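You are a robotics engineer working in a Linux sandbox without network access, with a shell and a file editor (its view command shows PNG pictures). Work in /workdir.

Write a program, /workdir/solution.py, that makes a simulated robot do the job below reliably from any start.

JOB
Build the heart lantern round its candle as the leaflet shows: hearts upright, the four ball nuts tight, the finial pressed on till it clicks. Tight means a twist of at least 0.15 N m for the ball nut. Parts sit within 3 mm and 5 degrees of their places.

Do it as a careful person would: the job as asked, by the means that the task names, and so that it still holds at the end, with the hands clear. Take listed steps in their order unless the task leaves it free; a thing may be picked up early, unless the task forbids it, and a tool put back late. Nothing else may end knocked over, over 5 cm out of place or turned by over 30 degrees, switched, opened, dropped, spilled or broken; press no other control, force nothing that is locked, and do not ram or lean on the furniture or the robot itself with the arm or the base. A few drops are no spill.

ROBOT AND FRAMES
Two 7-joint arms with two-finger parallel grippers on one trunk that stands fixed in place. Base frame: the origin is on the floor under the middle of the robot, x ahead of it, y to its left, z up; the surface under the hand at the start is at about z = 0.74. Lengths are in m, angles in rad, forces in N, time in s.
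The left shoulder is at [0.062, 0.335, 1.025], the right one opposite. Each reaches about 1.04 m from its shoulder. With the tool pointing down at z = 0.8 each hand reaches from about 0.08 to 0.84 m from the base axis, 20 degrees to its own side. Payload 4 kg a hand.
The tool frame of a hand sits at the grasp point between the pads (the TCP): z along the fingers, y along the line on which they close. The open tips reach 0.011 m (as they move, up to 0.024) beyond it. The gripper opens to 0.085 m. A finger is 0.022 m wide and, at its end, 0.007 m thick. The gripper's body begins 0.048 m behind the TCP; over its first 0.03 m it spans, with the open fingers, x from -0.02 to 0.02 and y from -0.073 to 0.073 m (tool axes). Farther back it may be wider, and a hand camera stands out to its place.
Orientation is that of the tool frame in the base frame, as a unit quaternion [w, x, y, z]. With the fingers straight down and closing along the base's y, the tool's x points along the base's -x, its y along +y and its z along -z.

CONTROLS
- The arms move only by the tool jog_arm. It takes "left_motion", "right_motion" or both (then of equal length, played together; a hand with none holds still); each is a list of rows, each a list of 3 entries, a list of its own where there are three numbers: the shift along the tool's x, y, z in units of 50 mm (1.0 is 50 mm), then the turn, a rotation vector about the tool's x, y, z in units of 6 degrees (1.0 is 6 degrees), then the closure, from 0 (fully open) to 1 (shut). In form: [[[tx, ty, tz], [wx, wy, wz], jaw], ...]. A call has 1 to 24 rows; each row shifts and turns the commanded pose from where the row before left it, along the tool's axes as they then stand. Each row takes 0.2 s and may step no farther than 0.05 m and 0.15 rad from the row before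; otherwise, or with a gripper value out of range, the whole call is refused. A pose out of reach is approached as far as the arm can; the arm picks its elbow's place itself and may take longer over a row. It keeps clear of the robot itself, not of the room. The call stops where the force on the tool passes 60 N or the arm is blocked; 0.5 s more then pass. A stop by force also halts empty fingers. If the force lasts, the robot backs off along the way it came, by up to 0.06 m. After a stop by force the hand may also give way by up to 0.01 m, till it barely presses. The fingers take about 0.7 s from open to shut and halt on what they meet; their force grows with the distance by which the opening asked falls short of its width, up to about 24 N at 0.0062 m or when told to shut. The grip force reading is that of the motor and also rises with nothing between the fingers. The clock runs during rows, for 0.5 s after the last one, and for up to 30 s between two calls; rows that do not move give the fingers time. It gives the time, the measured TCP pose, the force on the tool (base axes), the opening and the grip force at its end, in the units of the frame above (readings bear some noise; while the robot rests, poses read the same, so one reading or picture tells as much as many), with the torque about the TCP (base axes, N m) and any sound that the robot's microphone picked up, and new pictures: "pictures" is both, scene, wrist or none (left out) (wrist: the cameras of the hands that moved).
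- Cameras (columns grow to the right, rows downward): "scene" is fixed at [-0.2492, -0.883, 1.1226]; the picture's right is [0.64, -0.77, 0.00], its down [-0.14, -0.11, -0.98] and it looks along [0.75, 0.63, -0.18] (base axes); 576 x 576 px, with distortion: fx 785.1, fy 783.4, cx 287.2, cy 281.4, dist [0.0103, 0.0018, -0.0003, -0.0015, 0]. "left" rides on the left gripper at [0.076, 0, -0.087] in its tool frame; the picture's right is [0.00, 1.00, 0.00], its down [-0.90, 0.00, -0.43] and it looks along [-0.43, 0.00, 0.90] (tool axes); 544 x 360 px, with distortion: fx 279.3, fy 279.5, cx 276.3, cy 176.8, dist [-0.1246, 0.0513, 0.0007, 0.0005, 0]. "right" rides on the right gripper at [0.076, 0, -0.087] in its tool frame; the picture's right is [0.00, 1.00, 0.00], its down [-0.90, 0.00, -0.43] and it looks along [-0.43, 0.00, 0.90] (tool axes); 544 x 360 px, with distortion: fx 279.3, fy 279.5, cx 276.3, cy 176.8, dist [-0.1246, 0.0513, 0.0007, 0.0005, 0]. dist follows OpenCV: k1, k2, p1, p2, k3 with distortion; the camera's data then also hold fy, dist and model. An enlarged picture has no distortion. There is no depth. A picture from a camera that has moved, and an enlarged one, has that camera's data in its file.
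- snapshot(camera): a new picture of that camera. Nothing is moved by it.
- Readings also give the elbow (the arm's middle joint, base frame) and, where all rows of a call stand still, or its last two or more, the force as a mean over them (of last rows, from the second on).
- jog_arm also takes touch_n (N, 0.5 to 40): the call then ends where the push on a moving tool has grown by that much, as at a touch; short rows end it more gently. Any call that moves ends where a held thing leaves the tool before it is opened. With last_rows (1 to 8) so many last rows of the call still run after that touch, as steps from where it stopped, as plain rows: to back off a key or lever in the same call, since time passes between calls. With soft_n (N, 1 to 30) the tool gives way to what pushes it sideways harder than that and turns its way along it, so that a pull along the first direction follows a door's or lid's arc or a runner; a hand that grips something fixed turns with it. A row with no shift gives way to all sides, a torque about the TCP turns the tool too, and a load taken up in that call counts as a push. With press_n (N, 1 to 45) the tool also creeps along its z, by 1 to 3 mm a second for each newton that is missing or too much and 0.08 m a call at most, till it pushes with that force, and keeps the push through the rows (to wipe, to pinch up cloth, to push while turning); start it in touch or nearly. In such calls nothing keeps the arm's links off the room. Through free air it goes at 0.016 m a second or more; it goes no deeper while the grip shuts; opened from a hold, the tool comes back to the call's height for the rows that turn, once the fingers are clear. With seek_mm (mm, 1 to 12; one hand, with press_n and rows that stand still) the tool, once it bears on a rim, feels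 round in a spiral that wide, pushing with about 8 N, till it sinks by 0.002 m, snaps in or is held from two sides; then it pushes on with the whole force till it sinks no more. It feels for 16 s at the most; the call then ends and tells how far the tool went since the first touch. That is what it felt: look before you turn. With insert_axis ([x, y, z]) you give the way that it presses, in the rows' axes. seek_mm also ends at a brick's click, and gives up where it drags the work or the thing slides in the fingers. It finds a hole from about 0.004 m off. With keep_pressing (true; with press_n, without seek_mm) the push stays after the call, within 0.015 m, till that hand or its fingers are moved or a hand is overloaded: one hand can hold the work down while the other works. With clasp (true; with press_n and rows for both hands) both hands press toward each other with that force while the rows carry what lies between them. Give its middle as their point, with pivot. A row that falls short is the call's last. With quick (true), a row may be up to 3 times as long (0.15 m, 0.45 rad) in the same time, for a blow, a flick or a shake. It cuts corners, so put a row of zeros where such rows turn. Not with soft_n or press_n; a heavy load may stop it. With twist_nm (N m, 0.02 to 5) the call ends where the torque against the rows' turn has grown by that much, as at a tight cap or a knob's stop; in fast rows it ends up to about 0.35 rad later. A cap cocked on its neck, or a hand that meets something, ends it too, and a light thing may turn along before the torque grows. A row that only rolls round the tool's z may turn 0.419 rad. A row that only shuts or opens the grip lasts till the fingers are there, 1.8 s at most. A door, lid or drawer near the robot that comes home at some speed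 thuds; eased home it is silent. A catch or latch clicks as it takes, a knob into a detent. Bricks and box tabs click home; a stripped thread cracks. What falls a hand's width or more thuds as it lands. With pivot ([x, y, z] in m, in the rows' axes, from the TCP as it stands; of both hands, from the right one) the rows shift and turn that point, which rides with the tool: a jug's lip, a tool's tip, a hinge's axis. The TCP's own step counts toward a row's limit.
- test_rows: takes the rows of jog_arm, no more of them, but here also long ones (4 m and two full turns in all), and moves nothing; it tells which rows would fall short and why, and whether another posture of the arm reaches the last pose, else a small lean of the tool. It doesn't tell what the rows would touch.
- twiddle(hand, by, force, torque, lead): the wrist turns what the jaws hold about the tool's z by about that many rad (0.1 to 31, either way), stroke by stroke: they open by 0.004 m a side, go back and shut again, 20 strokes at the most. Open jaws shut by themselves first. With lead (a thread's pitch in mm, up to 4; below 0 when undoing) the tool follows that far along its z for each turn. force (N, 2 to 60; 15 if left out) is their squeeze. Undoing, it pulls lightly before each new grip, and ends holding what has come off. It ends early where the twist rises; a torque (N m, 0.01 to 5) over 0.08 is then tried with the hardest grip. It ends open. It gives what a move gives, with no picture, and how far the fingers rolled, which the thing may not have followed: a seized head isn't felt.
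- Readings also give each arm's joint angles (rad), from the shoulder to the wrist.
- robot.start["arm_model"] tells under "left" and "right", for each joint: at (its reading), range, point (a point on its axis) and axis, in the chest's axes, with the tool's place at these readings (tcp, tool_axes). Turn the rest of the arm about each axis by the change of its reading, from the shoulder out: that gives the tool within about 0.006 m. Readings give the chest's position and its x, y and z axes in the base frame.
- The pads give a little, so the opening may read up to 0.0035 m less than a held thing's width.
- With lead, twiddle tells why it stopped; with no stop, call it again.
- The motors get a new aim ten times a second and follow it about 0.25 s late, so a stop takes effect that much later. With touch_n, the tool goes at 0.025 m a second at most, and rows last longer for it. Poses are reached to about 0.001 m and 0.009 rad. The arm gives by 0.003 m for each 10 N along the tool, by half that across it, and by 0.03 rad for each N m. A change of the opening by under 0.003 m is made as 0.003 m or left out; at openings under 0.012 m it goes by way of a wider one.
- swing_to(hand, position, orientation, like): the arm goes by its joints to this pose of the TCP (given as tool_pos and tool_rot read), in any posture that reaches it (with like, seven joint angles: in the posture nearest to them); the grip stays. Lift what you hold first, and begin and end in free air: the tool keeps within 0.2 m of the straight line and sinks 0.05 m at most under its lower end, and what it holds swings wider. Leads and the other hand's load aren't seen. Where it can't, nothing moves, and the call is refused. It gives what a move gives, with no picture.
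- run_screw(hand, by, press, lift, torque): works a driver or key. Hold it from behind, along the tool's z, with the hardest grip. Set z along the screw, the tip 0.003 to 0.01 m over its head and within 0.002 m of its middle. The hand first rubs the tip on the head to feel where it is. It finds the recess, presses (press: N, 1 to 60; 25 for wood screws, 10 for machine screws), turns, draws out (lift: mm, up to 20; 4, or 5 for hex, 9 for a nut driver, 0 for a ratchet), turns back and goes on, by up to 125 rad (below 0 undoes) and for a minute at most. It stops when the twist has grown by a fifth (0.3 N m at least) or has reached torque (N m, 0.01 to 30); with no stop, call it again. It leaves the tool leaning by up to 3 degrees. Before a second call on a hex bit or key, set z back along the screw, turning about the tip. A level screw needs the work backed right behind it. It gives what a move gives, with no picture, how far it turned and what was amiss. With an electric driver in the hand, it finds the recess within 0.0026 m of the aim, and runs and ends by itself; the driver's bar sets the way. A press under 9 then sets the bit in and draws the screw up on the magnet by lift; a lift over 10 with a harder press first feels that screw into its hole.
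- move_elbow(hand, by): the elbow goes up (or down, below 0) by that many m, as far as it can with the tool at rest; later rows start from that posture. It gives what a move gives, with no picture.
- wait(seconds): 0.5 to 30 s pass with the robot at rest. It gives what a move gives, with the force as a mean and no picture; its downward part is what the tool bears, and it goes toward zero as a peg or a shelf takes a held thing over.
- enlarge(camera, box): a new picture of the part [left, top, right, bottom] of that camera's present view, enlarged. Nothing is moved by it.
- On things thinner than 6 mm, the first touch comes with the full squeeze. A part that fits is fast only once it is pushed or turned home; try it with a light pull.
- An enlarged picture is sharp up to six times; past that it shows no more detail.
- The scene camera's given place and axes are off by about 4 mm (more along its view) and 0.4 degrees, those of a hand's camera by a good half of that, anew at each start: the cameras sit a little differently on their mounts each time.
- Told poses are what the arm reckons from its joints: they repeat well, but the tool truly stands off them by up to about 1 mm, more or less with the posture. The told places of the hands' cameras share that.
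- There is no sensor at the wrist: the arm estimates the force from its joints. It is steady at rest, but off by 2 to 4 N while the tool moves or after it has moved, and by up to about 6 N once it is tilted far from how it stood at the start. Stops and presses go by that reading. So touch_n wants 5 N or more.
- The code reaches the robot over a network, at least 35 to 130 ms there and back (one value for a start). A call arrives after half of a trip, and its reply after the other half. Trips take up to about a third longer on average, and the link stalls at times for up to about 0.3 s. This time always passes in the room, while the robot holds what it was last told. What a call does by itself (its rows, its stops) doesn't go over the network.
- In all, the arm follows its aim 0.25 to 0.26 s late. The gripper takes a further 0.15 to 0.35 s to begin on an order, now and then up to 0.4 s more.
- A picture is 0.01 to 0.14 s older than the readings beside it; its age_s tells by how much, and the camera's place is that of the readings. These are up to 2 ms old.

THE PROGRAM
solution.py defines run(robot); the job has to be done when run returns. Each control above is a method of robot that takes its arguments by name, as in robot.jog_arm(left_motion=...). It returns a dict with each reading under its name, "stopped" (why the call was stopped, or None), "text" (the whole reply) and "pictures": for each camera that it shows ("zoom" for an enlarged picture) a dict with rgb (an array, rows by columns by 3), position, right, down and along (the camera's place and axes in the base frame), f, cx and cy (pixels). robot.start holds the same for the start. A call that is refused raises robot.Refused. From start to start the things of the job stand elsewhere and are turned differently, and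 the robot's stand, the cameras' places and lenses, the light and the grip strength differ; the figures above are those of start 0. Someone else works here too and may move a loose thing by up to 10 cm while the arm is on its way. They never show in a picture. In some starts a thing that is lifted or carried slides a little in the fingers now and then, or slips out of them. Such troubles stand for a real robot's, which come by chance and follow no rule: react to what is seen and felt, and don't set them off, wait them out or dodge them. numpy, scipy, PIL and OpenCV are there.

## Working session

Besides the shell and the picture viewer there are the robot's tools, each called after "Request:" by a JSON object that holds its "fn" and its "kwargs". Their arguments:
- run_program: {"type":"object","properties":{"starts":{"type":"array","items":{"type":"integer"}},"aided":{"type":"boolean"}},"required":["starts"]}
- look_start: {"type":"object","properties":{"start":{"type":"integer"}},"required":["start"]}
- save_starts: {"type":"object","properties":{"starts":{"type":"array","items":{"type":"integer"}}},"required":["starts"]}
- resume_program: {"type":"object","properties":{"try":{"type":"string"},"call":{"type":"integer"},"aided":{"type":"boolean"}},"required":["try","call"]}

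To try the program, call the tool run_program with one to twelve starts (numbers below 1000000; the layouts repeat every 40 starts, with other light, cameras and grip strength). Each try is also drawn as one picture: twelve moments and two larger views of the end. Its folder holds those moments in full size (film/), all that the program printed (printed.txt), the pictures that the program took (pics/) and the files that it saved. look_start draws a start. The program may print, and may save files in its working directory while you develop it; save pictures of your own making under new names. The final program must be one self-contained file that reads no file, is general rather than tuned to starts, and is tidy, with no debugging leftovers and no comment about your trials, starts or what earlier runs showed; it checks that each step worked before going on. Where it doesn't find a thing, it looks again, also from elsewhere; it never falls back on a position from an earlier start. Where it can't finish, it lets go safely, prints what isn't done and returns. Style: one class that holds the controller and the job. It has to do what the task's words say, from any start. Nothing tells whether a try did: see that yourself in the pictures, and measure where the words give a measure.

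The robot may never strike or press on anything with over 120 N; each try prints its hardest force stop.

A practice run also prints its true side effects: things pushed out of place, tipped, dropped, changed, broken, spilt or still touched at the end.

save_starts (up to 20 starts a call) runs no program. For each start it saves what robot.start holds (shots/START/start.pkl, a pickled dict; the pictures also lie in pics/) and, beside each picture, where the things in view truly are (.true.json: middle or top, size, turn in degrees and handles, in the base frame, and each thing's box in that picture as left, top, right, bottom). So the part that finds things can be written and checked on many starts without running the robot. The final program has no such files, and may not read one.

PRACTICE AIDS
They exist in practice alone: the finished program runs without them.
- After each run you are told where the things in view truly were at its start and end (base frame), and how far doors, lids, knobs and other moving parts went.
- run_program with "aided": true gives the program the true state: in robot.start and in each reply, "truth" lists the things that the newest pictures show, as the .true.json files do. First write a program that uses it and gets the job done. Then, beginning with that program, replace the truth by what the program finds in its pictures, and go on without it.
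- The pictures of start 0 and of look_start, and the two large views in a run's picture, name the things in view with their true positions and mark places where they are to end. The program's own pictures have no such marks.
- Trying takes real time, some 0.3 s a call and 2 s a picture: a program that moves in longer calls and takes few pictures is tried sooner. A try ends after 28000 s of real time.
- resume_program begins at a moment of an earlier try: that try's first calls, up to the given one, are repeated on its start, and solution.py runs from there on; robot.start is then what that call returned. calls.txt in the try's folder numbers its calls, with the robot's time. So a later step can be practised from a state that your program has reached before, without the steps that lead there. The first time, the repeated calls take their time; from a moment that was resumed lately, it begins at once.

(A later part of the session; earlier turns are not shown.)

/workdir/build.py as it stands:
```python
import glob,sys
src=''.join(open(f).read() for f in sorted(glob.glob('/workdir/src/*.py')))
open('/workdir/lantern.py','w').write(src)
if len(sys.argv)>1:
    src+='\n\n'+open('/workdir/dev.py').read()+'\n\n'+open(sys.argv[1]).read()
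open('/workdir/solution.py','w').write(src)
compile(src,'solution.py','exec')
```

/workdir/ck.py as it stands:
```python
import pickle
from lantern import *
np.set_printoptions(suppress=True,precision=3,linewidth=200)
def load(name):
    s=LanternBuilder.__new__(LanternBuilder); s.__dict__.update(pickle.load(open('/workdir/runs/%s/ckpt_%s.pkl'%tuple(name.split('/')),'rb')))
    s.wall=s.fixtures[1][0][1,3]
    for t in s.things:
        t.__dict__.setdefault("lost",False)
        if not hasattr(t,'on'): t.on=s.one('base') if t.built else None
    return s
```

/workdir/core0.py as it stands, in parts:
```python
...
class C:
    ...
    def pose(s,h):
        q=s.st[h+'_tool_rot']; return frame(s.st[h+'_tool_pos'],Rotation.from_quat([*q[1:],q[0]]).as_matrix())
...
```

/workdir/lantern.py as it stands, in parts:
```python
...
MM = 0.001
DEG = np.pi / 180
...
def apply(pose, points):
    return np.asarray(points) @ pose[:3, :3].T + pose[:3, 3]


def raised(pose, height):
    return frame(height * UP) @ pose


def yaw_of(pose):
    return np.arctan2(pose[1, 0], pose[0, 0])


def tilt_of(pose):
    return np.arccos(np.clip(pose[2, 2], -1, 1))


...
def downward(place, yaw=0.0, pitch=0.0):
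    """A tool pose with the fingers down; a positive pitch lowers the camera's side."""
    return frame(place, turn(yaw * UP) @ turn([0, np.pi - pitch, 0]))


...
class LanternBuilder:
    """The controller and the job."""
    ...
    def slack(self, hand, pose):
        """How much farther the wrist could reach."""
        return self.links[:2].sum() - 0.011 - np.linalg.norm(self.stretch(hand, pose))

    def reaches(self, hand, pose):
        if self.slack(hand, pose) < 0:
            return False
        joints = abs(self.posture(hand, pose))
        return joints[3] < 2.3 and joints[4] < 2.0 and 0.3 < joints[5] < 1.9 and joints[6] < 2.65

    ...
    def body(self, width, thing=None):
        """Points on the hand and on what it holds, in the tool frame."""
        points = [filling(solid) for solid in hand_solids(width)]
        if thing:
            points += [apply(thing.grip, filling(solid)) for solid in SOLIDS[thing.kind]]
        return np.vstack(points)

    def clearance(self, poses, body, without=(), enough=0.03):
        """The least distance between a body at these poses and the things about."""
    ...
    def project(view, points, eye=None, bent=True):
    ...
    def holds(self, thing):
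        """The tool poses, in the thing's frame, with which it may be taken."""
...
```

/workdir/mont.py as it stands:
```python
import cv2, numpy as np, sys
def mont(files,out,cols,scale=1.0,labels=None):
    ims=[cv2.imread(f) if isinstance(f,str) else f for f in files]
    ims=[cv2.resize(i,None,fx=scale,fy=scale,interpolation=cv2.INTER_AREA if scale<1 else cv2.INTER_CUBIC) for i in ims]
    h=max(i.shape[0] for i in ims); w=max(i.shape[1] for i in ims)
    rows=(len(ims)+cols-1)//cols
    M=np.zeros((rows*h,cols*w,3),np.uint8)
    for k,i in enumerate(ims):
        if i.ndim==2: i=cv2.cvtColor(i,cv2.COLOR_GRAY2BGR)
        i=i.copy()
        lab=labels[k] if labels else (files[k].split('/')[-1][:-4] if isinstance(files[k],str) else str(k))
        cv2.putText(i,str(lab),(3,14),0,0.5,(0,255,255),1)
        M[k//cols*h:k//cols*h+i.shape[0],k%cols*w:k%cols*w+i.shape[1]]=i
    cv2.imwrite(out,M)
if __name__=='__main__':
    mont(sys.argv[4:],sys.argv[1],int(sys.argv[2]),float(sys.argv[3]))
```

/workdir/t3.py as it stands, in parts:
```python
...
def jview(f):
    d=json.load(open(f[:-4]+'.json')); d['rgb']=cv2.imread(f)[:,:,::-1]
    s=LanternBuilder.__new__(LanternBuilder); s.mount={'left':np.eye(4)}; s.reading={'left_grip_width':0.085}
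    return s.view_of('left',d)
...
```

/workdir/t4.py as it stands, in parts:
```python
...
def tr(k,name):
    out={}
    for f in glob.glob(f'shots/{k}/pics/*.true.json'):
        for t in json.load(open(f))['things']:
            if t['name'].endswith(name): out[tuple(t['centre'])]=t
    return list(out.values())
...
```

```bash
cd /workdir && python3 mont.py v/a.png 2 1 runs/028_start18/fit029_spot.jpg runs/028_start18/fit030_inspect.jpg runs/028_start18/fit028_spot.jpg runs/028_start18/fit026_spot.jpg; for k in 0 5 11 12 14 17; do echo $k;  sed -n '/CKPT post_4/,/CKPT pink_panel_2/p' runs/028_start$k/log.txt | grep -E "inspect|touch_n': 10" | cut -c1-130; done | head -70
```

```text
0
  fit30 inspect #209 (581.0,-0.0,912.3) y89.9 t0.3 d [-0.1 -0.3 -1.2] q0.98
  #211 t342 r  (581.2,3.1,900.0) y89.9 t0.3 F [1.1, -1.5, -2.2] Mz -0.07 w4.1 q-0.1,0.9 {'touch_n': 10}  
  #212 t344 r  (581.9,2.6,872.1) y89.8 t0.3 F [-2.3, -2.7, 6.0] Mz -0.16 w4.1 q-0.1,0.9 {'touch_n': 10}  
  fit33 inspect #227 (469.7,5.5,913.3) y-89.7 t2.5 d [-1.1  0.  -1.9] q0.84
  fit34 inspect #229 (468.8,-6.9,913.9) y-90.0 t2.5 d [-0.9  1.  -1.1] q1.00
  fit35 inspect #231 (470.8,-0.1,914.3) y-90.0 t0.3 d [-0.1 -0.1 -0.7] q1.00
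  #233 t375 r  (471.2,0.2,905.0) y90.0 t0.3 F [-2.1, -2.7, -1.9] Mz 0.08 w4.1 q-0.2,0.8 {'touch_n': 10}  
  #234 t377 r  (471.0,-0.0,873.7) y90.0 t0.2 F [-0.9, -3.3, 7.0] Mz -0.12 w4.1 q-0.2,0.8 {'touch_n': 10}  
  fit38 inspect #250 (525.6,-53.5,913.7) y-0.5 t0.2 d [-0.3  0.1 -0.3] q0.95
  #252 t410 r  (526.8,-56.0,899.6) y-0.3 t0.4 F [-0.2, -2.8, -1.5] Mz 0.01 w4.1 q0.3,-0.4 {'touch_n': 10}  
  #253 t412 r  (526.4,-56.5,866.1) y-0.5 t0.3 F [-1.8, -3.7, 2.9] Mz -0.14 w4.1 q0.2,-0.4 {'touch_n': 10}  
5
  fit28 inspect #189 (544.5,-1.5,913.2) y89.9 t0.1 d [ 0.3 -0.6 -0.7] q1.00
  #191 t312 r  (544.3,2.6,902.2) y89.8 t0.2 F [-1.2, 0.4, 1.0] Mz 0.22 w4.0 q-0.4,0.8 {'touch_n': 10}  
  #192 t314 r  (545.3,2.7,873.4) y89.8 t0.2 F [-3.0, -2.1, 10.1] Mz 0.28 w4.0 q-0.4,0.8 {'touch_n': 10}  
  fit31 inspect #207 (433.9,0.4,912.0) y-90.0 t0.1 d [-0.2 -0.1 -1. ] q1.00
  #209 t343 r  (434.9,1.9,900.9) y90.2 t0.2 F [-2.0, -0.9, 1.8] Mz 0.06 w4.0 q-0.4,0.6 {'touch_n': 10}  
  #210 t345 r  (435.3,1.8,872.6) y90.2 t0.2 F [-1.0, 0.1, 2.4] Mz 0.0 w4.0 q-0.4,0.6 {'touch_n': 10} STOP 7: touch 
  fit34 inspect #226 (490.8,-53.1,914.1) y0.1 t0.1 d [ 0.1  0.6 -0. ] q0.99
  #228 t377 r  (489.2,-52.7,900.5) y0.2 t0.4 F [-0.9, -1.3, 1.2] Mz 0.1 w4.0 q0.0,-0.6 {'touch_n': 10}  
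  #229 t379 r  (489.8,-52.6,873.1) y0.2 t0.4 F [0.0, -1.5, 0.9] Mz 0.06 w4.0 q0.0,-0.6 {'touch_n': 10} STOP 7: touch 
  fit37 inspect #244 (487.8,56.4,900.9) y179.6 t0.6 d [-0.1 -0.2  3.2] q0.72
  fit38 inspect #246 (490.6,57.0,920.1) y-179.8 t0.5 d [ 0.9 -0.1  3.7] q0.89
  #248 t411 r  (488.4,56.2,906.4) y0.6 t0.7 F [-0.3, 0.0, 1.1] Mz 0.13 w4.0 q-0.0,-0.7 {'touch_n': 10}  
  #249 t413 r  (488.5,56.1,872.6) y0.6 t0.4 F [-1.3, -1.3, 4.3] Mz 0.34 w4.0 q-0.0,-0.7 {'touch_n': 10}  
11
  fit31 inspect #198 (586.4,-1.6,911.0) y89.9 t0.2 d [-0.3 -0.4 -1.2] q1.00
  #200 t317 r  (583.6,2.0,902.1) y89.8 t0.3 F [-0.9, -0.3, 1.9] Mz 0.09 w3.9 q-0.0,1.0 {'touch_n': 10}  
  #201 t319 r  (584.3,1.7,873.0) y89.9 t0.2 F [-0.5, -1.5, 9.5] Mz 0.17 w3.9 q-0.0,1.0 {'touch_n': 10}  
  fit34 inspect #218 (473.8,-1.9,913.8) y89.7 t0.3 d [ 1.5 -0.6 -1. ] q1.00
  #220 t354 r  (473.9,-0.1,902.3) y90.2 t0.2 F [1.2, -1.9, 1.7] Mz 0.11 w3.9 q-0.1,0.9 {'touch_n': 10}  
  #221 t356 r  (474.7,0.3,873.7) y90.2 t0.2 F [0.2, -2.1, 1.6] Mz 0.1 w3.9 q-0.1,0.9 {'touch_n': 10} STOP 7: touch 
  fit37 inspect #237 (525.5,-57.2,912.2) y0.1 t0.2 d [-0.3 -0.3  1.2] q1.00
  #239 t387 r  (530.5,-55.5,901.7) y0.3 t0.3 F [0.1, -0.3, 1.1] Mz 0.04 w3.9 q0.3,-0.3 {'touch_n': 10}  
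  #240 t390 r  (531.3,-54.9,872.9) y0.3 t0.3 F [-0.9, -1.6, 1.9] Mz 0.13 w3.9 q0.3,-0.3 {'touch_n': 10} STOP 7: touch 
  fit40 inspect #255 (533.3,57.1,914.6) y-179.9 t1.6 d [ 0.5  2.  -0.1] q0.92
  fit41 inspect #257 (526.9,55.3,912.3) y179.8 t0.3 d [-0.3  0.3  2.2] q0.99
  #259 t420 r  (529.3,54.8,905.0) y0.0 t1.5 F [-0.1, -2.4, 1.5] Mz 0.02 w3.9 q0.2,-0.6 {'touch_n': 10}  
  #260 t422 r  (528.8,55.4,874.3) y-0.1 t1.3 F [-0.7, -1.9, 8.2] Mz 0.0 w3.9 q0.2,-0.6 {'touch_n': 10}  
12
  fit30 inspect #202 (547.3,-8.0,910.3) y90.1 t1.3 d [-0.1 -0.1 -1.2] q0.89
  fit31 inspect #204 (546.3,-11.1,908.1) y90.0 t0.5 d [-0.2 -1.   1. ] q0.91
  #206 t322 r  (546.8,-7.2,907.0) y90.2 t1.3 F [-1.5, 0.2, 0.4] Mz 0.21 w3.9 q-0.1,0.9 {'touch_n': 10}  
  #207 t324 r  (547.1,-7.3,872.9) y90.2 t1.3 F [0.7, 0.3, 0.7] Mz 0.07 w3.9 q-0.1,0.9 {'touch_n': 10}  
  fit34 inspect #222 (436.9,-10.9,912.9) y-89.8 t1.6 d [ 0.4 -0.1 -1.3] q0.88
  fit35 inspect #224 (436.5,-12.7,905.0) y-89.9 t0.4 d [-0.2 -0.4  1.2] q0.98
  #226 t352 r  (436.0,-6.9,912.3) y90.2 t1.4 F [-1.0, 1.2, -0.6] Mz 0.06 w3.9 q-0.2,0.7 {'touch_n': 10}  
  #227 t354 r  (436.0,-7.4,877.8) y90.2 t1.4 F [0.1, -1.0, -0.9] Mz 0.04 w3.9 q-0.2,0.7 {'touch_n': 10}  
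  fit38 inspect #244 (490.7,-65.9,913.2) y0.2 t0.4 d [-0.1  0.4  0.1] q0.99
  #246 t387 r  (492.2,-65.7,901.6) y0.3 t0.1 F [-0.2, 0.6, 0.5] Mz 0.21 w3.9 q0.1,-0.5 {'touch_n': 10}  
  #247 t389 r  (492.1,-64.9,872.7) y0.3 t0.0 F [-0.9, -1.2, 8.5] Mz 0.06 w3.9 q0.1,-0.5 {'touch_n': 10}  
  fit41 inspect #262 (488.5,43.4,914.0) y-179.4 t0.1 d [-0.4  0.1 -0.3] q0.99
  #264 t418 r  (491.1,44.2,899.5) y0.8 t0.1 F [-0.3, 0.0, 0.8] Mz 0.13 w3.9 q-0.0,-0.7 {'touch_n': 10}  
  #265 t420 r  (490.7,44.6,872.0) y0.7 t0.1 F [-1.8, -0.2, 1.9] Mz 0.05 w3.9 q-0.0,-0.7 {'touch_n': 10} STOP 7: touch 
14
  fit30 inspect #191 (582.5,-0.6,912.2) y89.9 t0.0 d [ 0.5 -0.5 -1.2] q0.98
  #193 t317 r  (581.9,1.1,900.7) y89.7 t0.2 F [1.2, -0.3, 0.1] Mz 0.26 w4.1 q-0.0,1.0 {'touch_n': 10}  
  #194 t319 r  (582.0,1.2,871.9) y89.7 t0.2 F [1.6, -0.3, 1.2] Mz 0.15 w4.1 q-0.0,1.0 {'touch_n': 10} STOP 7: touch 
  fit33 inspect #209 (470.6,-1.5,912.0) y-89.5 t0.3 d [-0.5 -0.6 -1.4] q0.91
  #211 t346 r  (470.7,1.3,903.0) y90.2 t0.1 F [1.8, -0.4, 0.2] Mz 0.0 w4.1 q-0.1,0.9 {'touch_n': 10}  
  #212 t349 r  (471.2,1.1,872.9) y90.2 t0.1 F [1.9, -0.6, 9.4] Mz 0.11 w4.1 q-0.1,0.9 {'touch_n': 10}  
  fit36 inspect #227 (526.4,-54.8,913.2) y0.1 t0.1 d [-0.3  0.6 -1. ] q0.98
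  #229 t380 r  (525.5,-55.3,899.0) y-0.1 t0.1 F [1.7, -0.9, 1.4] Mz 0.01 w4.1 q0.4,-0.3 {'touch_n': 10}  
  #230 t382 r  (525.9,-56.0,871.6) y-0.1 t0.1 F [0.1, -0.3, 1.7] Mz 0.07 w4.1 q0.3,-0.3 {'touch_n': 10} STOP 7: touch 
  fit39 inspect #245 (525.4,55.6,913.7) y-179.2 t0.1 d [-0.5  1.2  0.5] q0.99
  #247 t412 r  (525.9,54.5,899.0) y0.6 t0.0 F [1.6, 0.1, 2.4] Mz 0.1 w4.1 q0.2,-0.6 {'touch_n': 10}  
  #248 t415 r  (526.0,55.0,872.4) y0.5 t0.0 F [0.5, -0.7, 2.4] Mz 0.09 w4.1 q0.2,-0.6 {'touch_n': 10} STOP 7: touch 
17
  fit29 inspect #203 (544.3,-1.5,913.3) y89.5 t0.2 d [-0.6 -0.2 -2.6] q0.88
```

View /workdir/v/a.png

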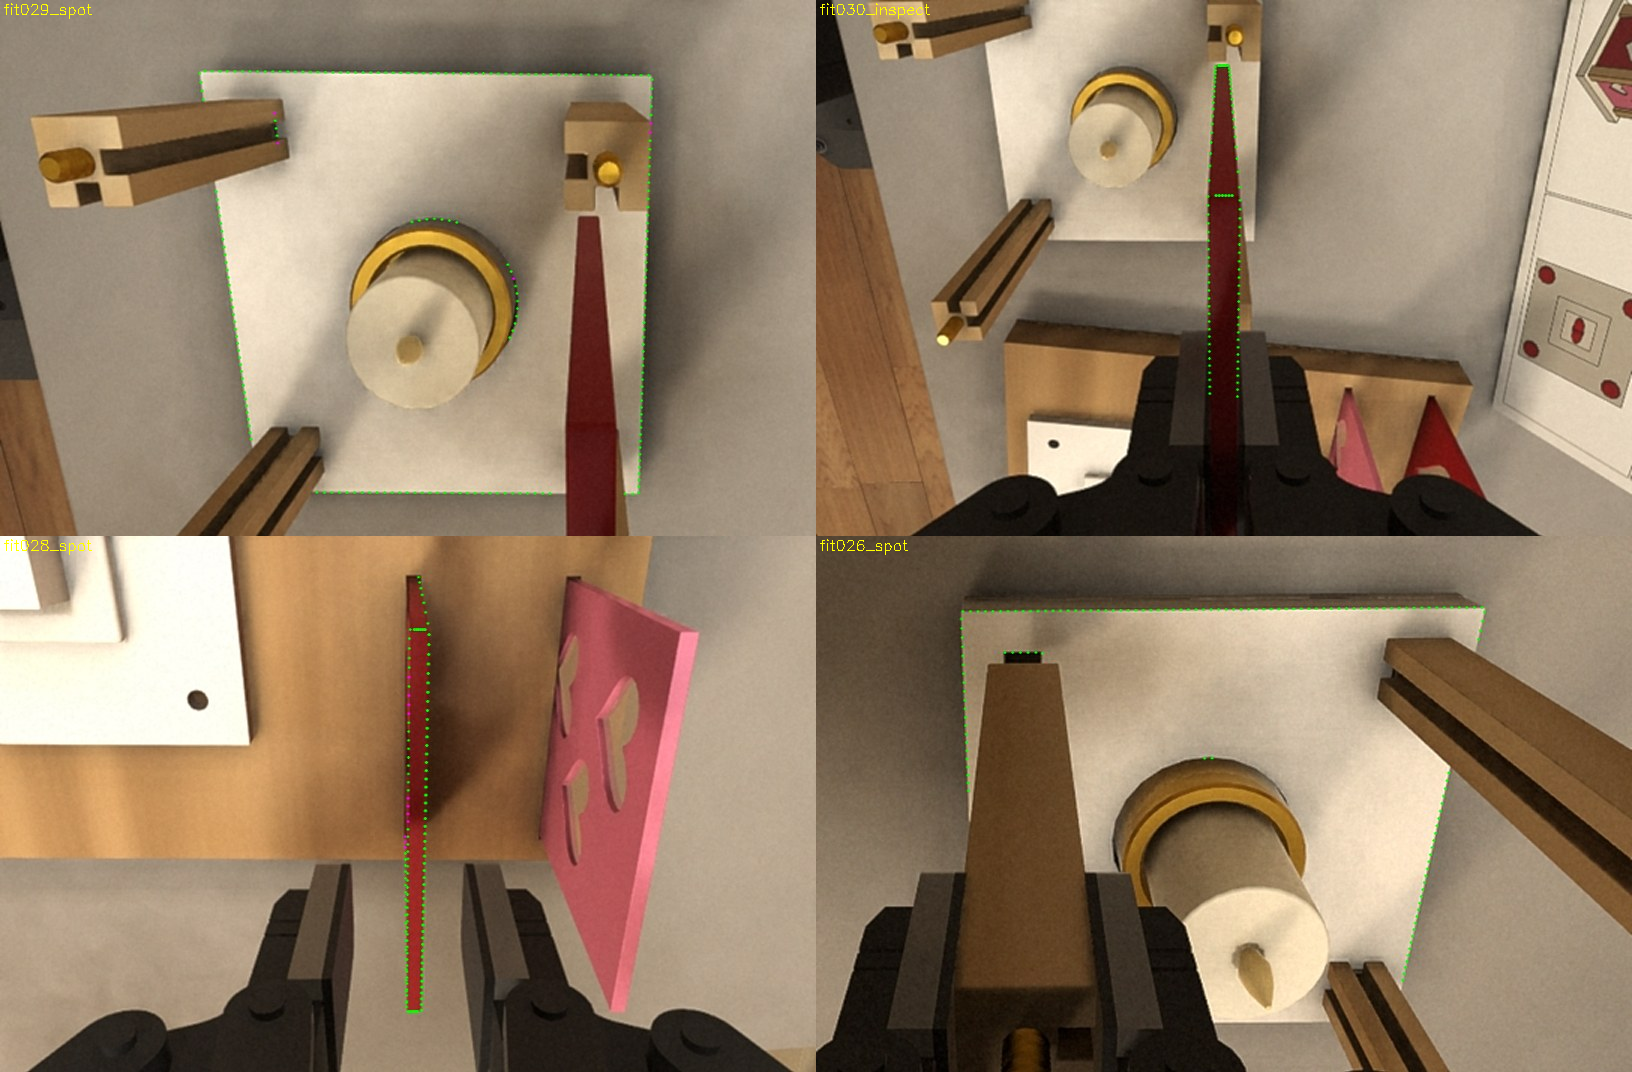

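```bash
cd /workdir && python3 build.py && cat > t16.py <<'E'
from ck import *
for k,name in ((10,'trouble'),(16,'trouble')):
    s=load(f'028_start{k}/{name}')
    print(k,[ (t.kind,np.round(t.pose[:3,3]*1e3),round(yaw_of(t.pose)/DEG)) for t in s.things if 'panel' in t.kind and not t.built])
    for t in s.things:
        if t.kind.endswith('panel') and not t.built:
            out=[]
            for h in s.holds(t):
                p=t.pose@h
                if s.reaches('right',p) and s.reaches('right',raised(p,.03)): out.append((round((np.pi-tilt_of(p))/DEG),round(s.clearance([raised(p,z) for z in(.001,.008,.03,.06)],s.body(.022),[t])*1e3,1)))
            print('  ',t.kind,round(s.slack('right',t.pose@downward([0,0,.115]))*1e3),out)
s=load('028_start13/trouble')
for t in s.things: print(t.kind,np.round(t.pose[:3,3]*1e3),round(yaw_of(t.pose)/DEG))
E
python3 t16.py; grep -E "TROUBLE|RECOV" runs/028_start{10,16,13}/log.txt | cut -c1-170 | uniq | head -20
python3 - <<'E'
from t4 import *
out=[]
for k in range(20):
    T=tr(k,'panel'); out.append(max(np.hypot(t['centre'][0]-.062,t['centre'][1]+.335) for t in T))
print(np.round(np.sort(out)*1e3))
out=[]
for k in range(20):
    T=tr(k,'post'); out.append(max(np.hypot(t['centre'][0]-.062,t['centre'][1]-.335) for t in T))
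print(np.round(np.sort(out)*1e3))
E
```

```text
10 [('panel rack', array([ 665., -389.,  740.]), 0), ('pink panel', array([ 787., -454.,  743.]), -90)]
   pink panel -27 []
16 [('panel rack', array([ 653., -188.,  740.]), 5), ('pink panel', array([ 714., -118.,  743.]), -85), ('red panel', array([ 769., -114.,  743.]), -85), ('pink panel', array([ 781., -241.,  743.]), -85)]
   pink panel 25 [(6, np.float64(10.1)), (5, np.float64(9.4)), (4, np.float64(8.7)), (3, np.float64(8.0)), (2, np.float64(7.3)), (1, np.float64(6.8)), (0, np.float64(6.2)), (1, np.float64(5.8)), (2, np.float64(5.5)), (3, np.float64(5.3)), (3, np.float64(5.3)), (2, np.float64(5.5)), (1, np.float64(5.8)), (0, np.float64(6.2)), (1, np.float64(6.8)), (2, np.float64(7.3)), (3, np.float64(8.0)), (4, np.float64(8.7)), (5, np.float64(9.4)), (6, np.float64(10.1))]
   red panel -28 []
   pink panel -12 [(6, 30.0), (5, 30.0), (4, 30.0), (4, 30.0), (5, 30.0), (6, 30.0)]
panel rack [ 638. -384.  740.] 6
post rack [645. 250. 740.] 0
leaflet [835. -89. 740.] 2
post [744. 163. 743.] 90
post [745. 221. 743.] 90
post [745. 279. 743.] 90
post [745. 337. 743.] 90
red panel [ 713. -440.  743.] -84
pink panel [ 699. -313.  743.] -84
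red panel [ 753. -307.  743.] -84
pink panel [ 767. -434.  743.] -84
roof [ 578. -390.  770.] 6
base [694. -97. 740.] 10
cup [651. 251. 755.] 0
candle [649. 331. 755.] 0
finial [628. 102. 747.] 114
nut [682. 407. 749.] 0
nut [ 528. -121.  749.] 0
nut [808. 163. 749.] 0
nut [707. 229. 764.] 0
runs/028_start10/log.txt:  TROUBLE #253 there is no room or reach to take the pink panel | attempt>fit_panel>fit_part>take>grasp
runs/028_start10/log.txt:  TROUBLE #254 there is no room or reach to take the pink panel | attempt>fit_panel>fit_part>take>grasp
runs/028_start10/log.txt:  TROUBLE #255 there is no room or reach to take the pink panel | attempt>fit_panel>fit_part>take>grasp
runs/028_start10/log.txt:  TROUBLE #256 there is no room or reach to take the pink panel | attempt>fit_panel>fit_part>take>grasp
runs/028_start10/log.txt:  TROUBLE #257 there is no room or reach to take the pink panel | attempt>fit_panel>fit_part>take>grasp
runs/028_start10/log.txt:  TROUBLE #258 there is no room or reach to take the pink panel | attempt>fit_panel>fit_part>take>grasp
runs/028_start10/log.txt:  TROUBLE #259 there is no room or reach to take the pink panel | attempt>fit_panel>fit_part>take>grasp
runs/028_start10/log.txt:  TROUBLE #260 there is no room or reach to take the pink panel | attempt>fit_panel>fit_part>take>grasp
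runs/028_start16/log.txt:  TROUBLE #183 there is no room or reach to take the red panel | attempt>fit_panel>fit_part>take>grasp
runs/028_start16/log.txt:  TROUBLE #184 there is no room or reach to take the red panel | attempt>fit_panel>fit_part>take>grasp
runs/028_start16/log.txt:  TROUBLE #185 there is no room or reach to take the red panel | attempt>fit_panel>fit_part>take>grasp
runs/028_start16/log.txt:  TROUBLE #186 there is no room or reach to take the red panel | attempt>fit_panel>fit_part>take>grasp
runs/028_start16/log.txt:  TROUBLE #187 there is no room or reach to take the red panel | attempt>fit_panel>fit_part>take>grasp
runs/028_start16/log.txt:  TROUBLE #188 there is no room or reach to take the red panel | attempt>fit_panel>fit_part>take>grasp
runs/028_start16/log.txt:  TROUBLE #189 there is no room or reach to take the red panel | attempt>fit_panel>fit_part>take>grasp
runs/028_start16/log.txt:  TROUBLE #190 there is no room or reach to take the red panel | attempt>fit_panel>fit_part>take>grasp
runs/028_start13/log.txt:  TROUBLE #65 the finial isn't where it was | put_aside>shift>take>grasp>spot
runs/028_start13/log.txt:  RECOVERED finial #66-81 (664.1,93.8,747.0) y104.4 t87.7 -> (627.8,101.8,747.2) y114.1 t87.7
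runs/028_start13/log.txt:  TROUBLE #81 there is no room or reach to take the finial | place_base>put_aside>shift>take>grasp
runs/028_start13/log.txt:  TROUBLE #82 there is no room or reach to take the finial | place_base>put_aside>shift>take>grasp
[613. 616. 620. 622. 624. 629. 642. 644. 666. 668. 687. 688. 688. 691.
 709. 717. 719. 728. 730. 742.]
[577. 592. 599. 605. 607. 608. 608. 624. 638. 652. 656. 660. 668. 674.
 674. 687. 691. 700. 704. 714.]
```

```bash
cd /workdir && ls runs/028_start0/ runs/028_start0/pics | tr '\n' ' ' | cut -c1-2500; echo; tail -30 runs/028_start0/printed.txt | cut -c1-200; python3 mont.py v/a.png 3 1 $(ls runs/028_start{0,15,18,8}/pics/*scene.png | grep -v /000_ | awk -F/ '{a[$2]=$0} END{for(k in a)print a[k]}')
```

```text
runs/028_start0/: calls.txt ckpt_end.pkl ckpt_finding_the_parts.pkl ckpt_pink_panel_1.pkl ckpt_post_1.pkl ckpt_post_2.pkl ckpt_post_3.pkl ckpt_post_4.pkl ckpt_red_panel_1.pkl ckpt_red_panel_2.pkl ckpt_the_base.pkl ckpt_the_candle.pkl ckpt_the_cup.pkl ckpt_trouble.pkl ckpt_trouble1.pkl ckpt_trouble2.pkl ckpt_trouble3.pkl ckpt_trouble4.pkl ckpt_trouble5.pkl ckpt_trouble6.pkl ckpt_trouble7.pkl film film.png fit001_calibrate.jpg fit002_calibrate.jpg fit003_survey.jpg fit004_survey.jpg fit005_spot.jpg fit006_spot.jpg fit007_spot.jpg fit008_spot.jpg fit009_spot.jpg fit010_spot.jpg fit011_inspect.jpg fit012_spot.jpg fit013_spot.jpg fit014_inspect.jpg fit015_spot.jpg fit016_spot.jpg fit017_inspect.jpg fit018_spot.jpg fit019_spot.jpg fit020_inspect.jpg fit021_spot.jpg fit022_spot.jpg fit023_inspect.jpg fit024_spot.jpg fit025_spot.jpg fit026_inspect.jpg fit027_inspect.jpg fit028_spot.jpg fit029_spot.jpg fit030_inspect.jpg fit031_spot.jpg fit032_spot.jpg fit033_inspect.jpg fit034_inspect.jpg fit035_inspect.jpg fit036_spot.jpg fit037_spot.jpg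 fit038_inspect.jpg fit039_spot.jpg fit040_spot.jpg fits.pkl log.txt pics printed.txt solution.py  runs/028_start0/pics: 000_left.json 000_left.png 000_right.json 000_right.png 000_scene.json 000_scene.png 010_right.json 010_right.png 013_right.json 013_right.png 019_left.json 019_left.png 023_left.json 023_left.png 026_left.json 026_left.png 030_zoom.json 030_zoom.png 034_zoom.json 034_zoom.png 037_zoom.json 037_zoom.png 041_zoom.json 041_zoom.png 048_zoom.json 048_zoom.png 051_zoom.json 051_zoom.png 055_zoom.json 055_zoom.png 059_zoom.json 059_zoom.png 066_zoom.json 066_zoom.png 084_zoom.json 084_zoom.png 103_zoom.json 103_zoom.png 111_zoom.json 111_zoom.png 117_zoom.json 117_zoom.png 127_zoom.json 127_zoom.png 128_zoom.json 128_zoom.png 137_zoom.json 137_zoom.png 146_zoom.json 146_zoom.png 147_zoom.json 147_zoom.png 155_zoom.json 155_zoom.png 164_zoom.json 164_zoom.png 165_zoom.json 165_zoom.png 173_zoom.json 173_zoom.png 182_zoom.json 182_zoom.png 183_zoom.json 183_zoom.png 191_zoom.json 191_zoom.png 200_zoom.json 200_zoom.png 201_zoom.json 201_zoom.png 208_zoom.json 208_zoom.png 220_zoom.json 220_zoom.png 221_zoom.json 221_zoom.png 223_zoom.json 223_zoom.png 234_zoom.json 234_zoom.png 244_zoom.json 244_zoom.png 245_zoom.json 245_zoom.png 255_zoom.json 255_zoom.png 263_zoom.json 263_zoom.png 264_zoom.json 264_zoom.png 266_zoom.json 266_zoom.png 268_zoom.json 268_zoom.png 279_zoom.json 279_zoom.png 288_zoom.json 288_zoom.png 28

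  fit40 spot #267 (520.1,2.4,740.0) y-4.1 t0.0 d [2.1 1.1 0. ] q0.09
  TROUBLE #267 the base isn't where it was | attempt>fit_panel>fit_part>insert>spot
  TROUBLE #336 the base wasn't found again | attempt>regroup>regroup>recover>recover
  TROUBLE #403 the base wasn't found again | attempt>regroup>regroup>recover>recover
  TROUBLE #471 the base wasn't found again | attempt>regroup>regroup>recover>recover
  TROUBLE #538 the base wasn't found again | attempt>regroup>regroup>recover>recover
  TROUBLE #606 the base wasn't found again | attempt>regroup>regroup>recover>recover
  TROUBLE #672 the base wasn't found again | attempt>regroup>regroup>recover>recover
  TROUBLE #740 the base wasn't found again | attempt>regroup>regroup>recover>recover
GAVE UP in pink panel 2
== CKPT trouble call 743 t 1000.4 real 2717
== CKPT end call 743 t 1000.4 real 2717
```

View /workdir/v/a.png

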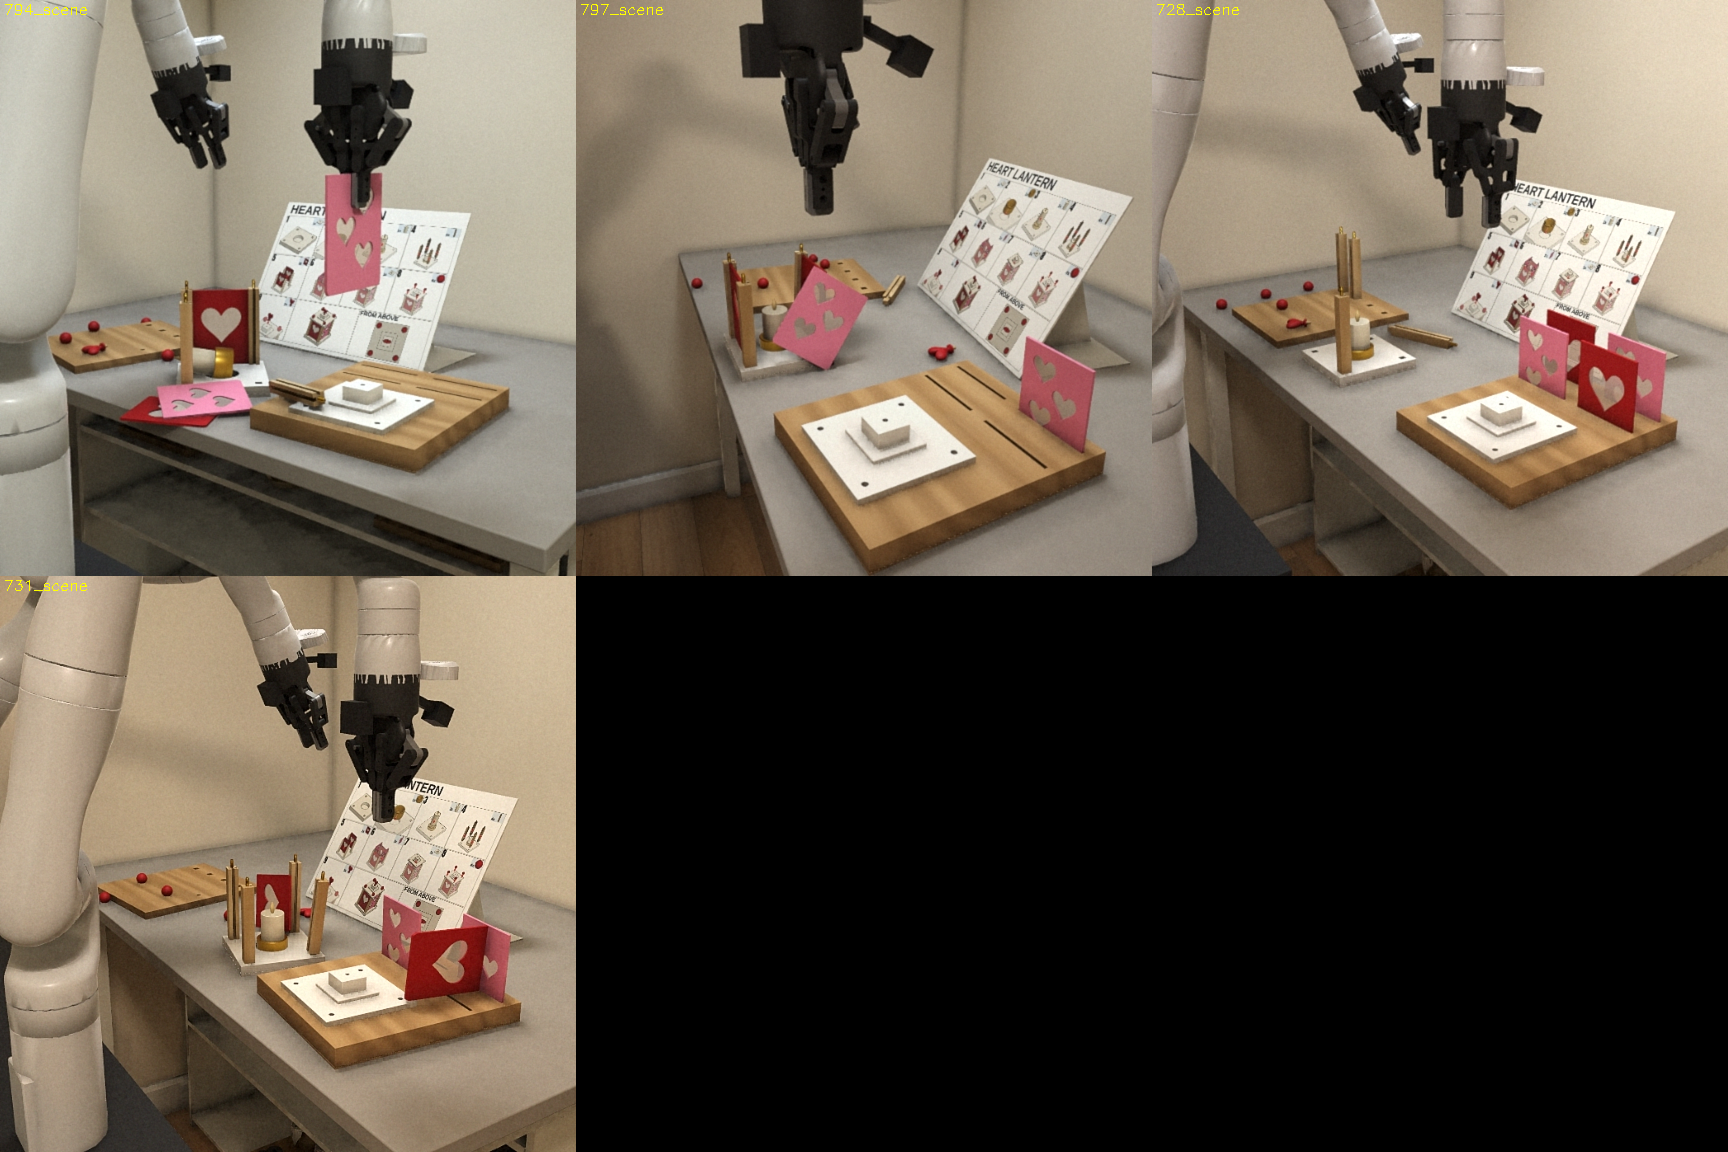

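```bash
cd /workdir && for k in 8 15 18 0; do grep -E "TROUBLE" runs/028_start$k/log.txt | head -3 | cut -c1-100; ls runs/028_start$k/pics/*.png | awk -F/ '{print $4}' | tr '\n' ' ' | sed 's/.png//g' | grep -oE "[0-9]+_scene( [0-9]+_[a-z]+){12}" | head -3; done; grep -B4 "TROUBLE.*slipped" runs/02[58]_start*/log.txt | cut -c1-170 | grep -E "#" | awk '{$1=substr($1,6,11); print}' | cut -c1-150
```

```text
  TROUBLE #168 the post slipped from the fingers | carry>settle>travel>follow>check_hold
  TROUBLE #241 the post wasn't found again | attempt>regroup>regroup>recover>recover
  TROUBLE #314 the post wasn't found again | attempt>regroup>regroup>recover>recover
000_scene 010_right 013_right 019_left 023_left 026_left 030_zoom 035_zoom 039_zoom 042_zoom 049_zoom 053_zoom 056_zoom
200_scene 203_zoom 206_zoom 209_zoom 213_zoom 216_zoom 221_right 224_right 230_left 233_left 236_left 242_right 245_right
278_scene 281_zoom 284_zoom 287_zoom 290_zoom 293_zoom 299_right 302_right 307_left 310_left 313_left 319_right 322_right
  TROUBLE #224 the pink panel slipped from the fingers | carry>settle>travel>follow>check_hold
  TROUBLE #295 the pink panel wasn't found again | attempt>regroup>regroup>recover>recover
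  TROUBLE #368 the pink panel wasn't found again | attempt>regroup>regroup>recover>recover
000_scene 010_right 014_right 020_left 023_left 027_left 031_zoom 035_zoom 038_zoom 042_zoom 048_zoom 052_zoom 056_zoom
263_scene 266_zoom 269_zoom 272_zoom 275_zoom 278_zoom 282_right 285_right 290_left 293_left 296_left 302_right 305_right
337_scene 342_zoom 345_zoom 348_zoom 351_zoom 354_zoom 358_right 361_right 366_left 369_left 372_left 377_right 381_right
  TROUBLE #154 the post slipped from the fingers | carry>settle>travel>follow>check_hold
  TROUBLE #218 the base isn't where it was | attempt>fit_panel>fit_part>insert>spot
  TROUBLE #239 the red panel slipped from the fingers | use>park>travel>follow>check_hold
000_scene 010_right 014_right 020_left 023_left 027_left 031_zoom 036_zoom 040_zoom 043_zoom 050_zoom 054_zoom 057_zoom
185_scene 188_zoom 191_zoom 194_zoom 198_zoom 201_zoom 204_zoom 214_zoom 215_zoom 225_zoom 234_zoom 235_zoom 245_zoom
255_scene 260_zoom 263_zoom 266_zoom 272_right 275_right 277_scene 280_zoom 283_zoom 286_zoom 289_zoom 292_zoom 296_right
  TROUBLE #267 the base isn't where it was | attempt>fit_panel>fit_part>insert>spot
  TROUBLE #336 the base wasn't found again | attempt>regroup>regroup>recover>recover
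  TROUBLE #403 the base wasn't found again | attempt>regroup>regroup>recover>recover
000_scene 010_right 013_right 019_left 023_left 026_left 030_zoom 034_zoom 037_zoom 041_zoom 048_zoom 051_zoom 055_zoom
309_scene 314_zoom 317_zoom 320_zoom 325_right 329_right 334_left 337_left 340_left 345_right 349_right 354_left 357_left
381_scene 384_zoom 387_zoom 390_zoom 395_right 398_right 403_left 406_left 410_left 415_right 418_right 423_left 426_left
028_start15 #221 t365 r (660.9,-258.1,857.7) y-84.3 t0.5 F [-0.7, 1.7, 0.0] Mz 0.08 w4.0 q0.4,-1.4
028_start15 #222 t366 r (660.5,-257.8,887.5) y-84.4 t0.5 F [2.3, 0.6, -3.2] Mz -0.07 w4.0 q0.4,-1.4
028_start15 #223 t368 r (660.9,-258.0,1048.1) y-84.4 t0.5 F [0.4, 0.3, 1.1] Mz -0.01 w4.0 q0.5,-1.4
028_start15 #224 t371 r (513.1,-82.4,1048.1) y-9.4 t0.3 F [0.4, 0.9, -0.6] Mz -0.11 w0.0 q0.2,-0.6 STOP 11: the held thing left the tool {'heard': 'th
028_start15 TROUBLE #224 the pink panel slipped from the fingers | carry>settle>travel>follow>check_hold
028_start18 #151 t237 l (616.5,491.9,882.0) y-84.1 t0.2 F [0.9, -0.9, 1.4] Mz 0.27 w34.5 q-0.4,1.5 {'touch_n': 8.0}
028_start18 #152 t238 l (616.3,492.0,883.2) y-84.1 t0.2 F [0.5, -0.8, 1.2] Mz 0.23 w18.0 q-0.4,1.5
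028_start18 #153 t240 l (616.4,492.2,899.0) y-84.1 t0.2 F [1.3, -0.2, 0.4] Mz 0.02 w18.0 q-0.4,1.6
028_start18 #154 t241 l (616.7,492.3,990.2) y-84.1 t0.2 F [-0.9, -0.1, 0.5] Mz 0.11 w0.0 q-0.4,1.6 STOP 4: the held thing left the tool
028_start18 TROUBLE #154 the post slipped from the fingers | carry>settle>travel>follow>check_hold
028_start18 #234 t362 r (559.7,-360.2,1110.2) y-0.1 t25.5 F [-1.5, 0.7, -1.2] Mz -0.1 w4.1 q0.3,0.2
028_start18 #236 t364 r (559.1,-139.8,1109.9) y-0.1 t25.5 F [-1.9, -0.3, 0.1] Mz 0.03 w4.1 q0.2,-0.5
028_start18 #237 t365 r (559.1,-140.0,1109.8) y-0.1 t25.5 F [-1.8, -0.5, 0.1] Mz 0.05 w4.1 q0.2,-0.5
028_start18 #239 t367 r (449.7,-385.2,1110.3) y-0.2 t0.4 F [-1.5, 1.5, -0.3] Mz -0.08 w0.0 q0.4,0.2 STOP 8: the held thing left the tool {'heard': 'th
028_start18 TROUBLE #239 the red panel slipped from the fingers | use>park>travel>follow>check_hold
028_start8/ #165 t268 l (644.0,220.7,882.5) y-90.0 t0.2 F [1.4, 1.4, 0.6] Mz 0.17 w18.0 q-0.2,1.3
028_start8/ #166 t270 l (644.2,220.7,898.9) y-90.0 t0.2 F [0.0, -1.2, -2.0] Mz -0.03 w18.0 q-0.2,1.3
028_start8/ #167 t271 l (644.0,221.2,1009.3) y-90.1 t0.2 F [1.2, 1.2, -1.2] Mz 0.01 w18.0 q-0.2,1.3
028_start8/ #168 t273 l (596.3,83.7,1008.9) y-90.1 t0.2 F [0.7, 0.2, -0.1] Mz 0.16 w0.0 q-0.2,1.1 STOP 4: the held thing left the tool {'heard': 'thud
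028_start8/ TROUBLE #168 the post slipped from the fingers | carry>settle>travel>follow>check_hold
```

```bash
cd /workdir && python3 mont.py v/a.png 3 1 runs/028_start8/pics/{203,206,209}_zoom.png runs/028_start15/pics/{266,269,272}_zoom.png runs/028_start18/pics/{280,283,286}_zoom.png runs/028_start0/pics/{314,317,320}_zoom.png
```

```text
(no output)
```

View /workdir/v/a.png

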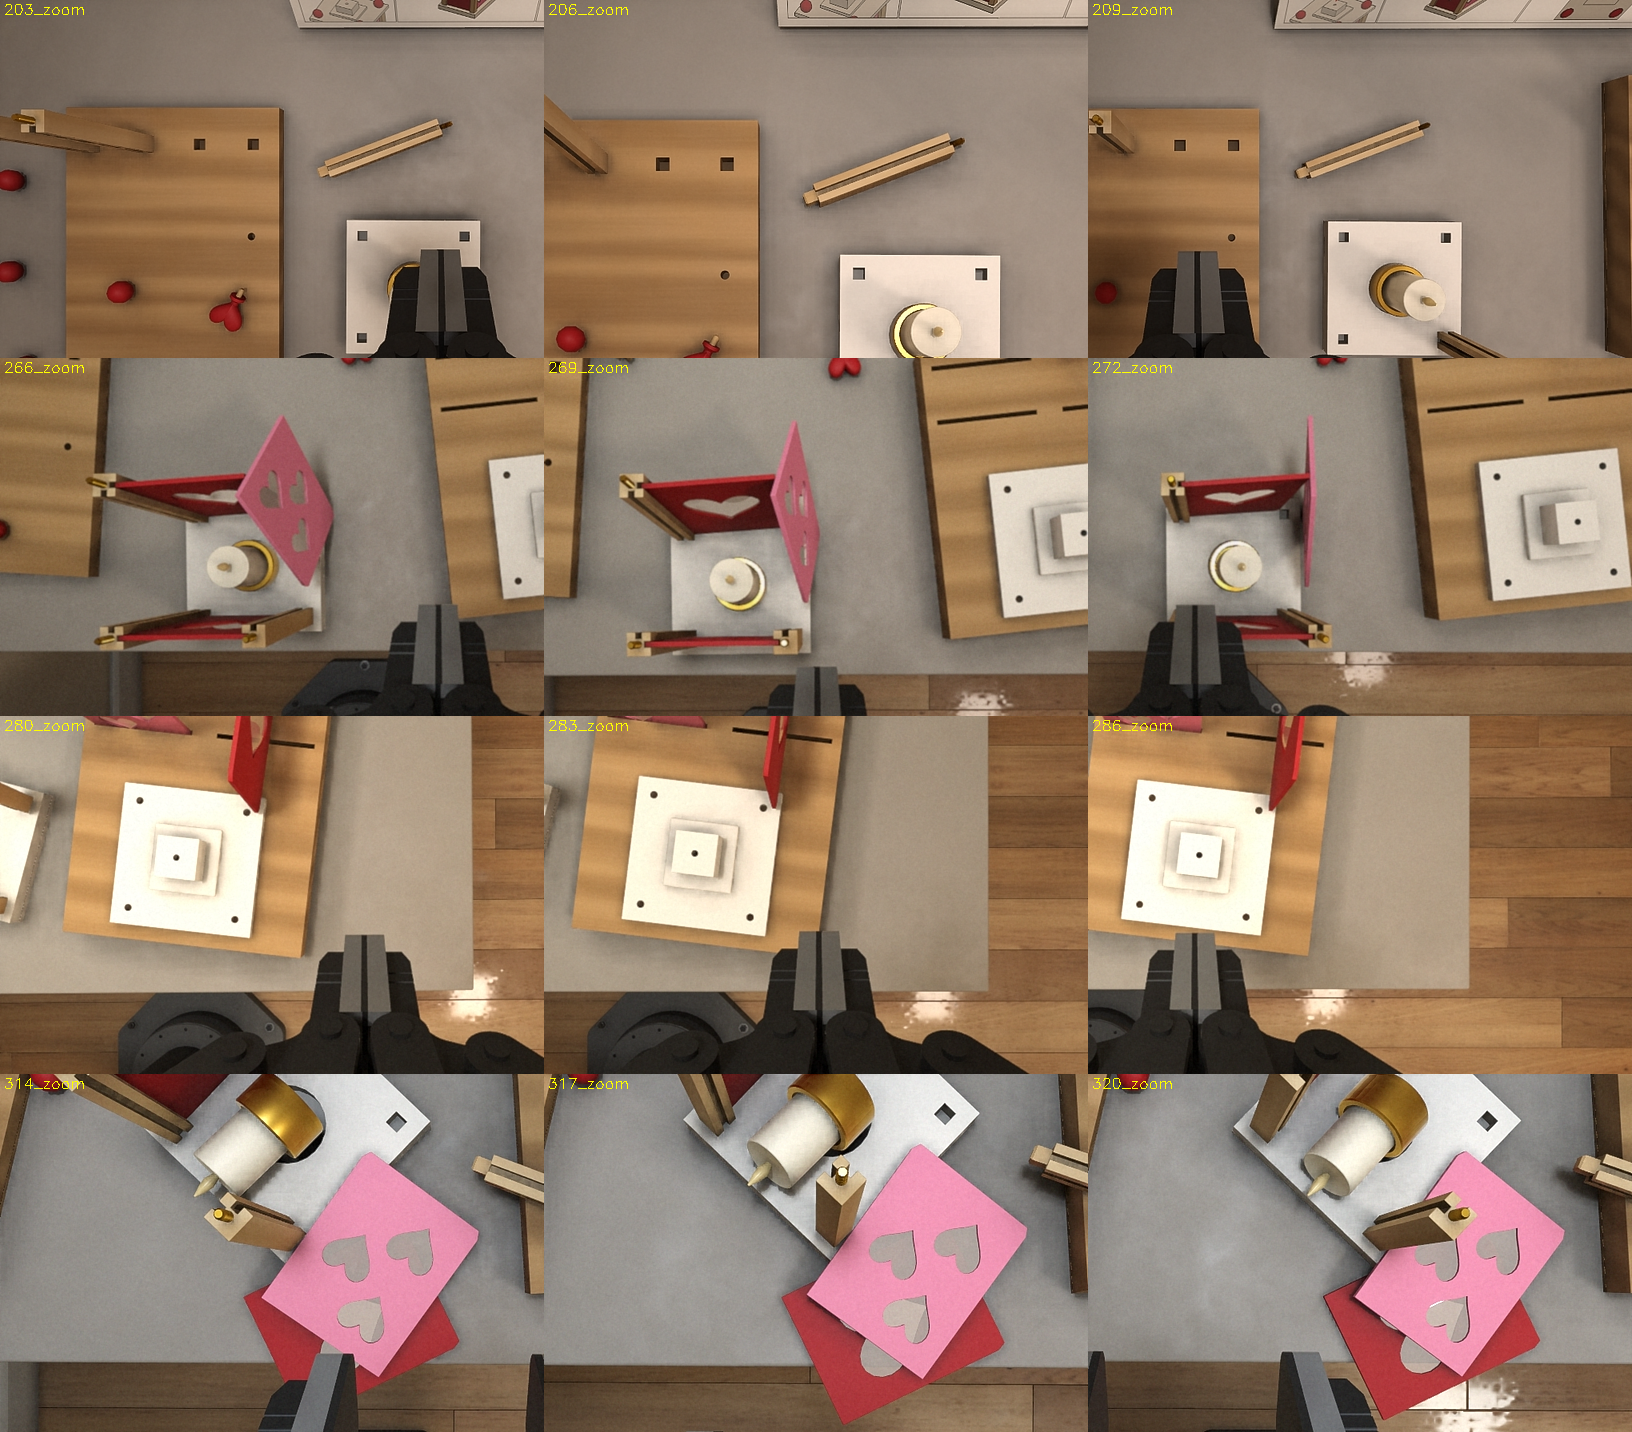

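```bash
cd /workdir && cat > t17.py <<'E'
from t3 import *
def rect(f,c,S=5):
    im=cv2.imread(f); src=np.float32(c); dst=np.float32([[-50.5,128],[50.5,128],[50.5,0],[-50.5,0]]); dst=np.float32(np.c_[(dst[:,0]+60)*S,(135-dst[:,1])*S])
    return cv2.warpPerspective(im,cv2.getPerspectiveTransform(src,dst),(120*S,142*S),flags=cv2.INTER_CUBIC)
def gr(im,S=5):
    for x in range(-50,51,10): cv2.line(im,((x+60)*S,0),((x+60)*S,9999),(255,255,0),1); cv2.putText(im,str(x),((x+60)*S,12),0,.4,(0,0,0))
    for z in range(0,131,10): cv2.line(im,(0,(135-z)*S),(9999,(135-z)*S),(255,255,0),1); cv2.putText(im,str(z),(2,(135-z)*S),0,.4,(0,0,0))
    return im
import ck
out=[]
for run,kind,which in(('028_start15','red panel',0),('028_start15','pink panel',0),('028_start8','red panel',0)):
    s=ck.load(run+'/finding_the_parts'); t=[t for t in s.things if t.kind==kind][which]
    best=None
    for f in [f'runs/{run}/pics/000_scene.png']:
        v=jview(f); X,Z=np.meshgrid(np.arange(-60,60,.2),np.arange(135,-7,-.2)); P=apply(t.pose,np.stack([X,0*X-2,Z],-1)*MM)
        u=np.float32(LanternBuilder.project(v,P)); out.append(gr(cv2.remap(cv2.imread(f),u,None,cv2.INTER_CUBIC)))
im=cv2.imread('runs/028_start0/pics/317_zoom.png'); cv2.imwrite('v/b.png',cv2.resize(im,None,fx=3,fy=3,interpolation=cv2.INTER_CUBIC))
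cv2.imwrite('v/a.png',np.hstack(out))
E
python3 t17.py
```

```text
(no output)
```

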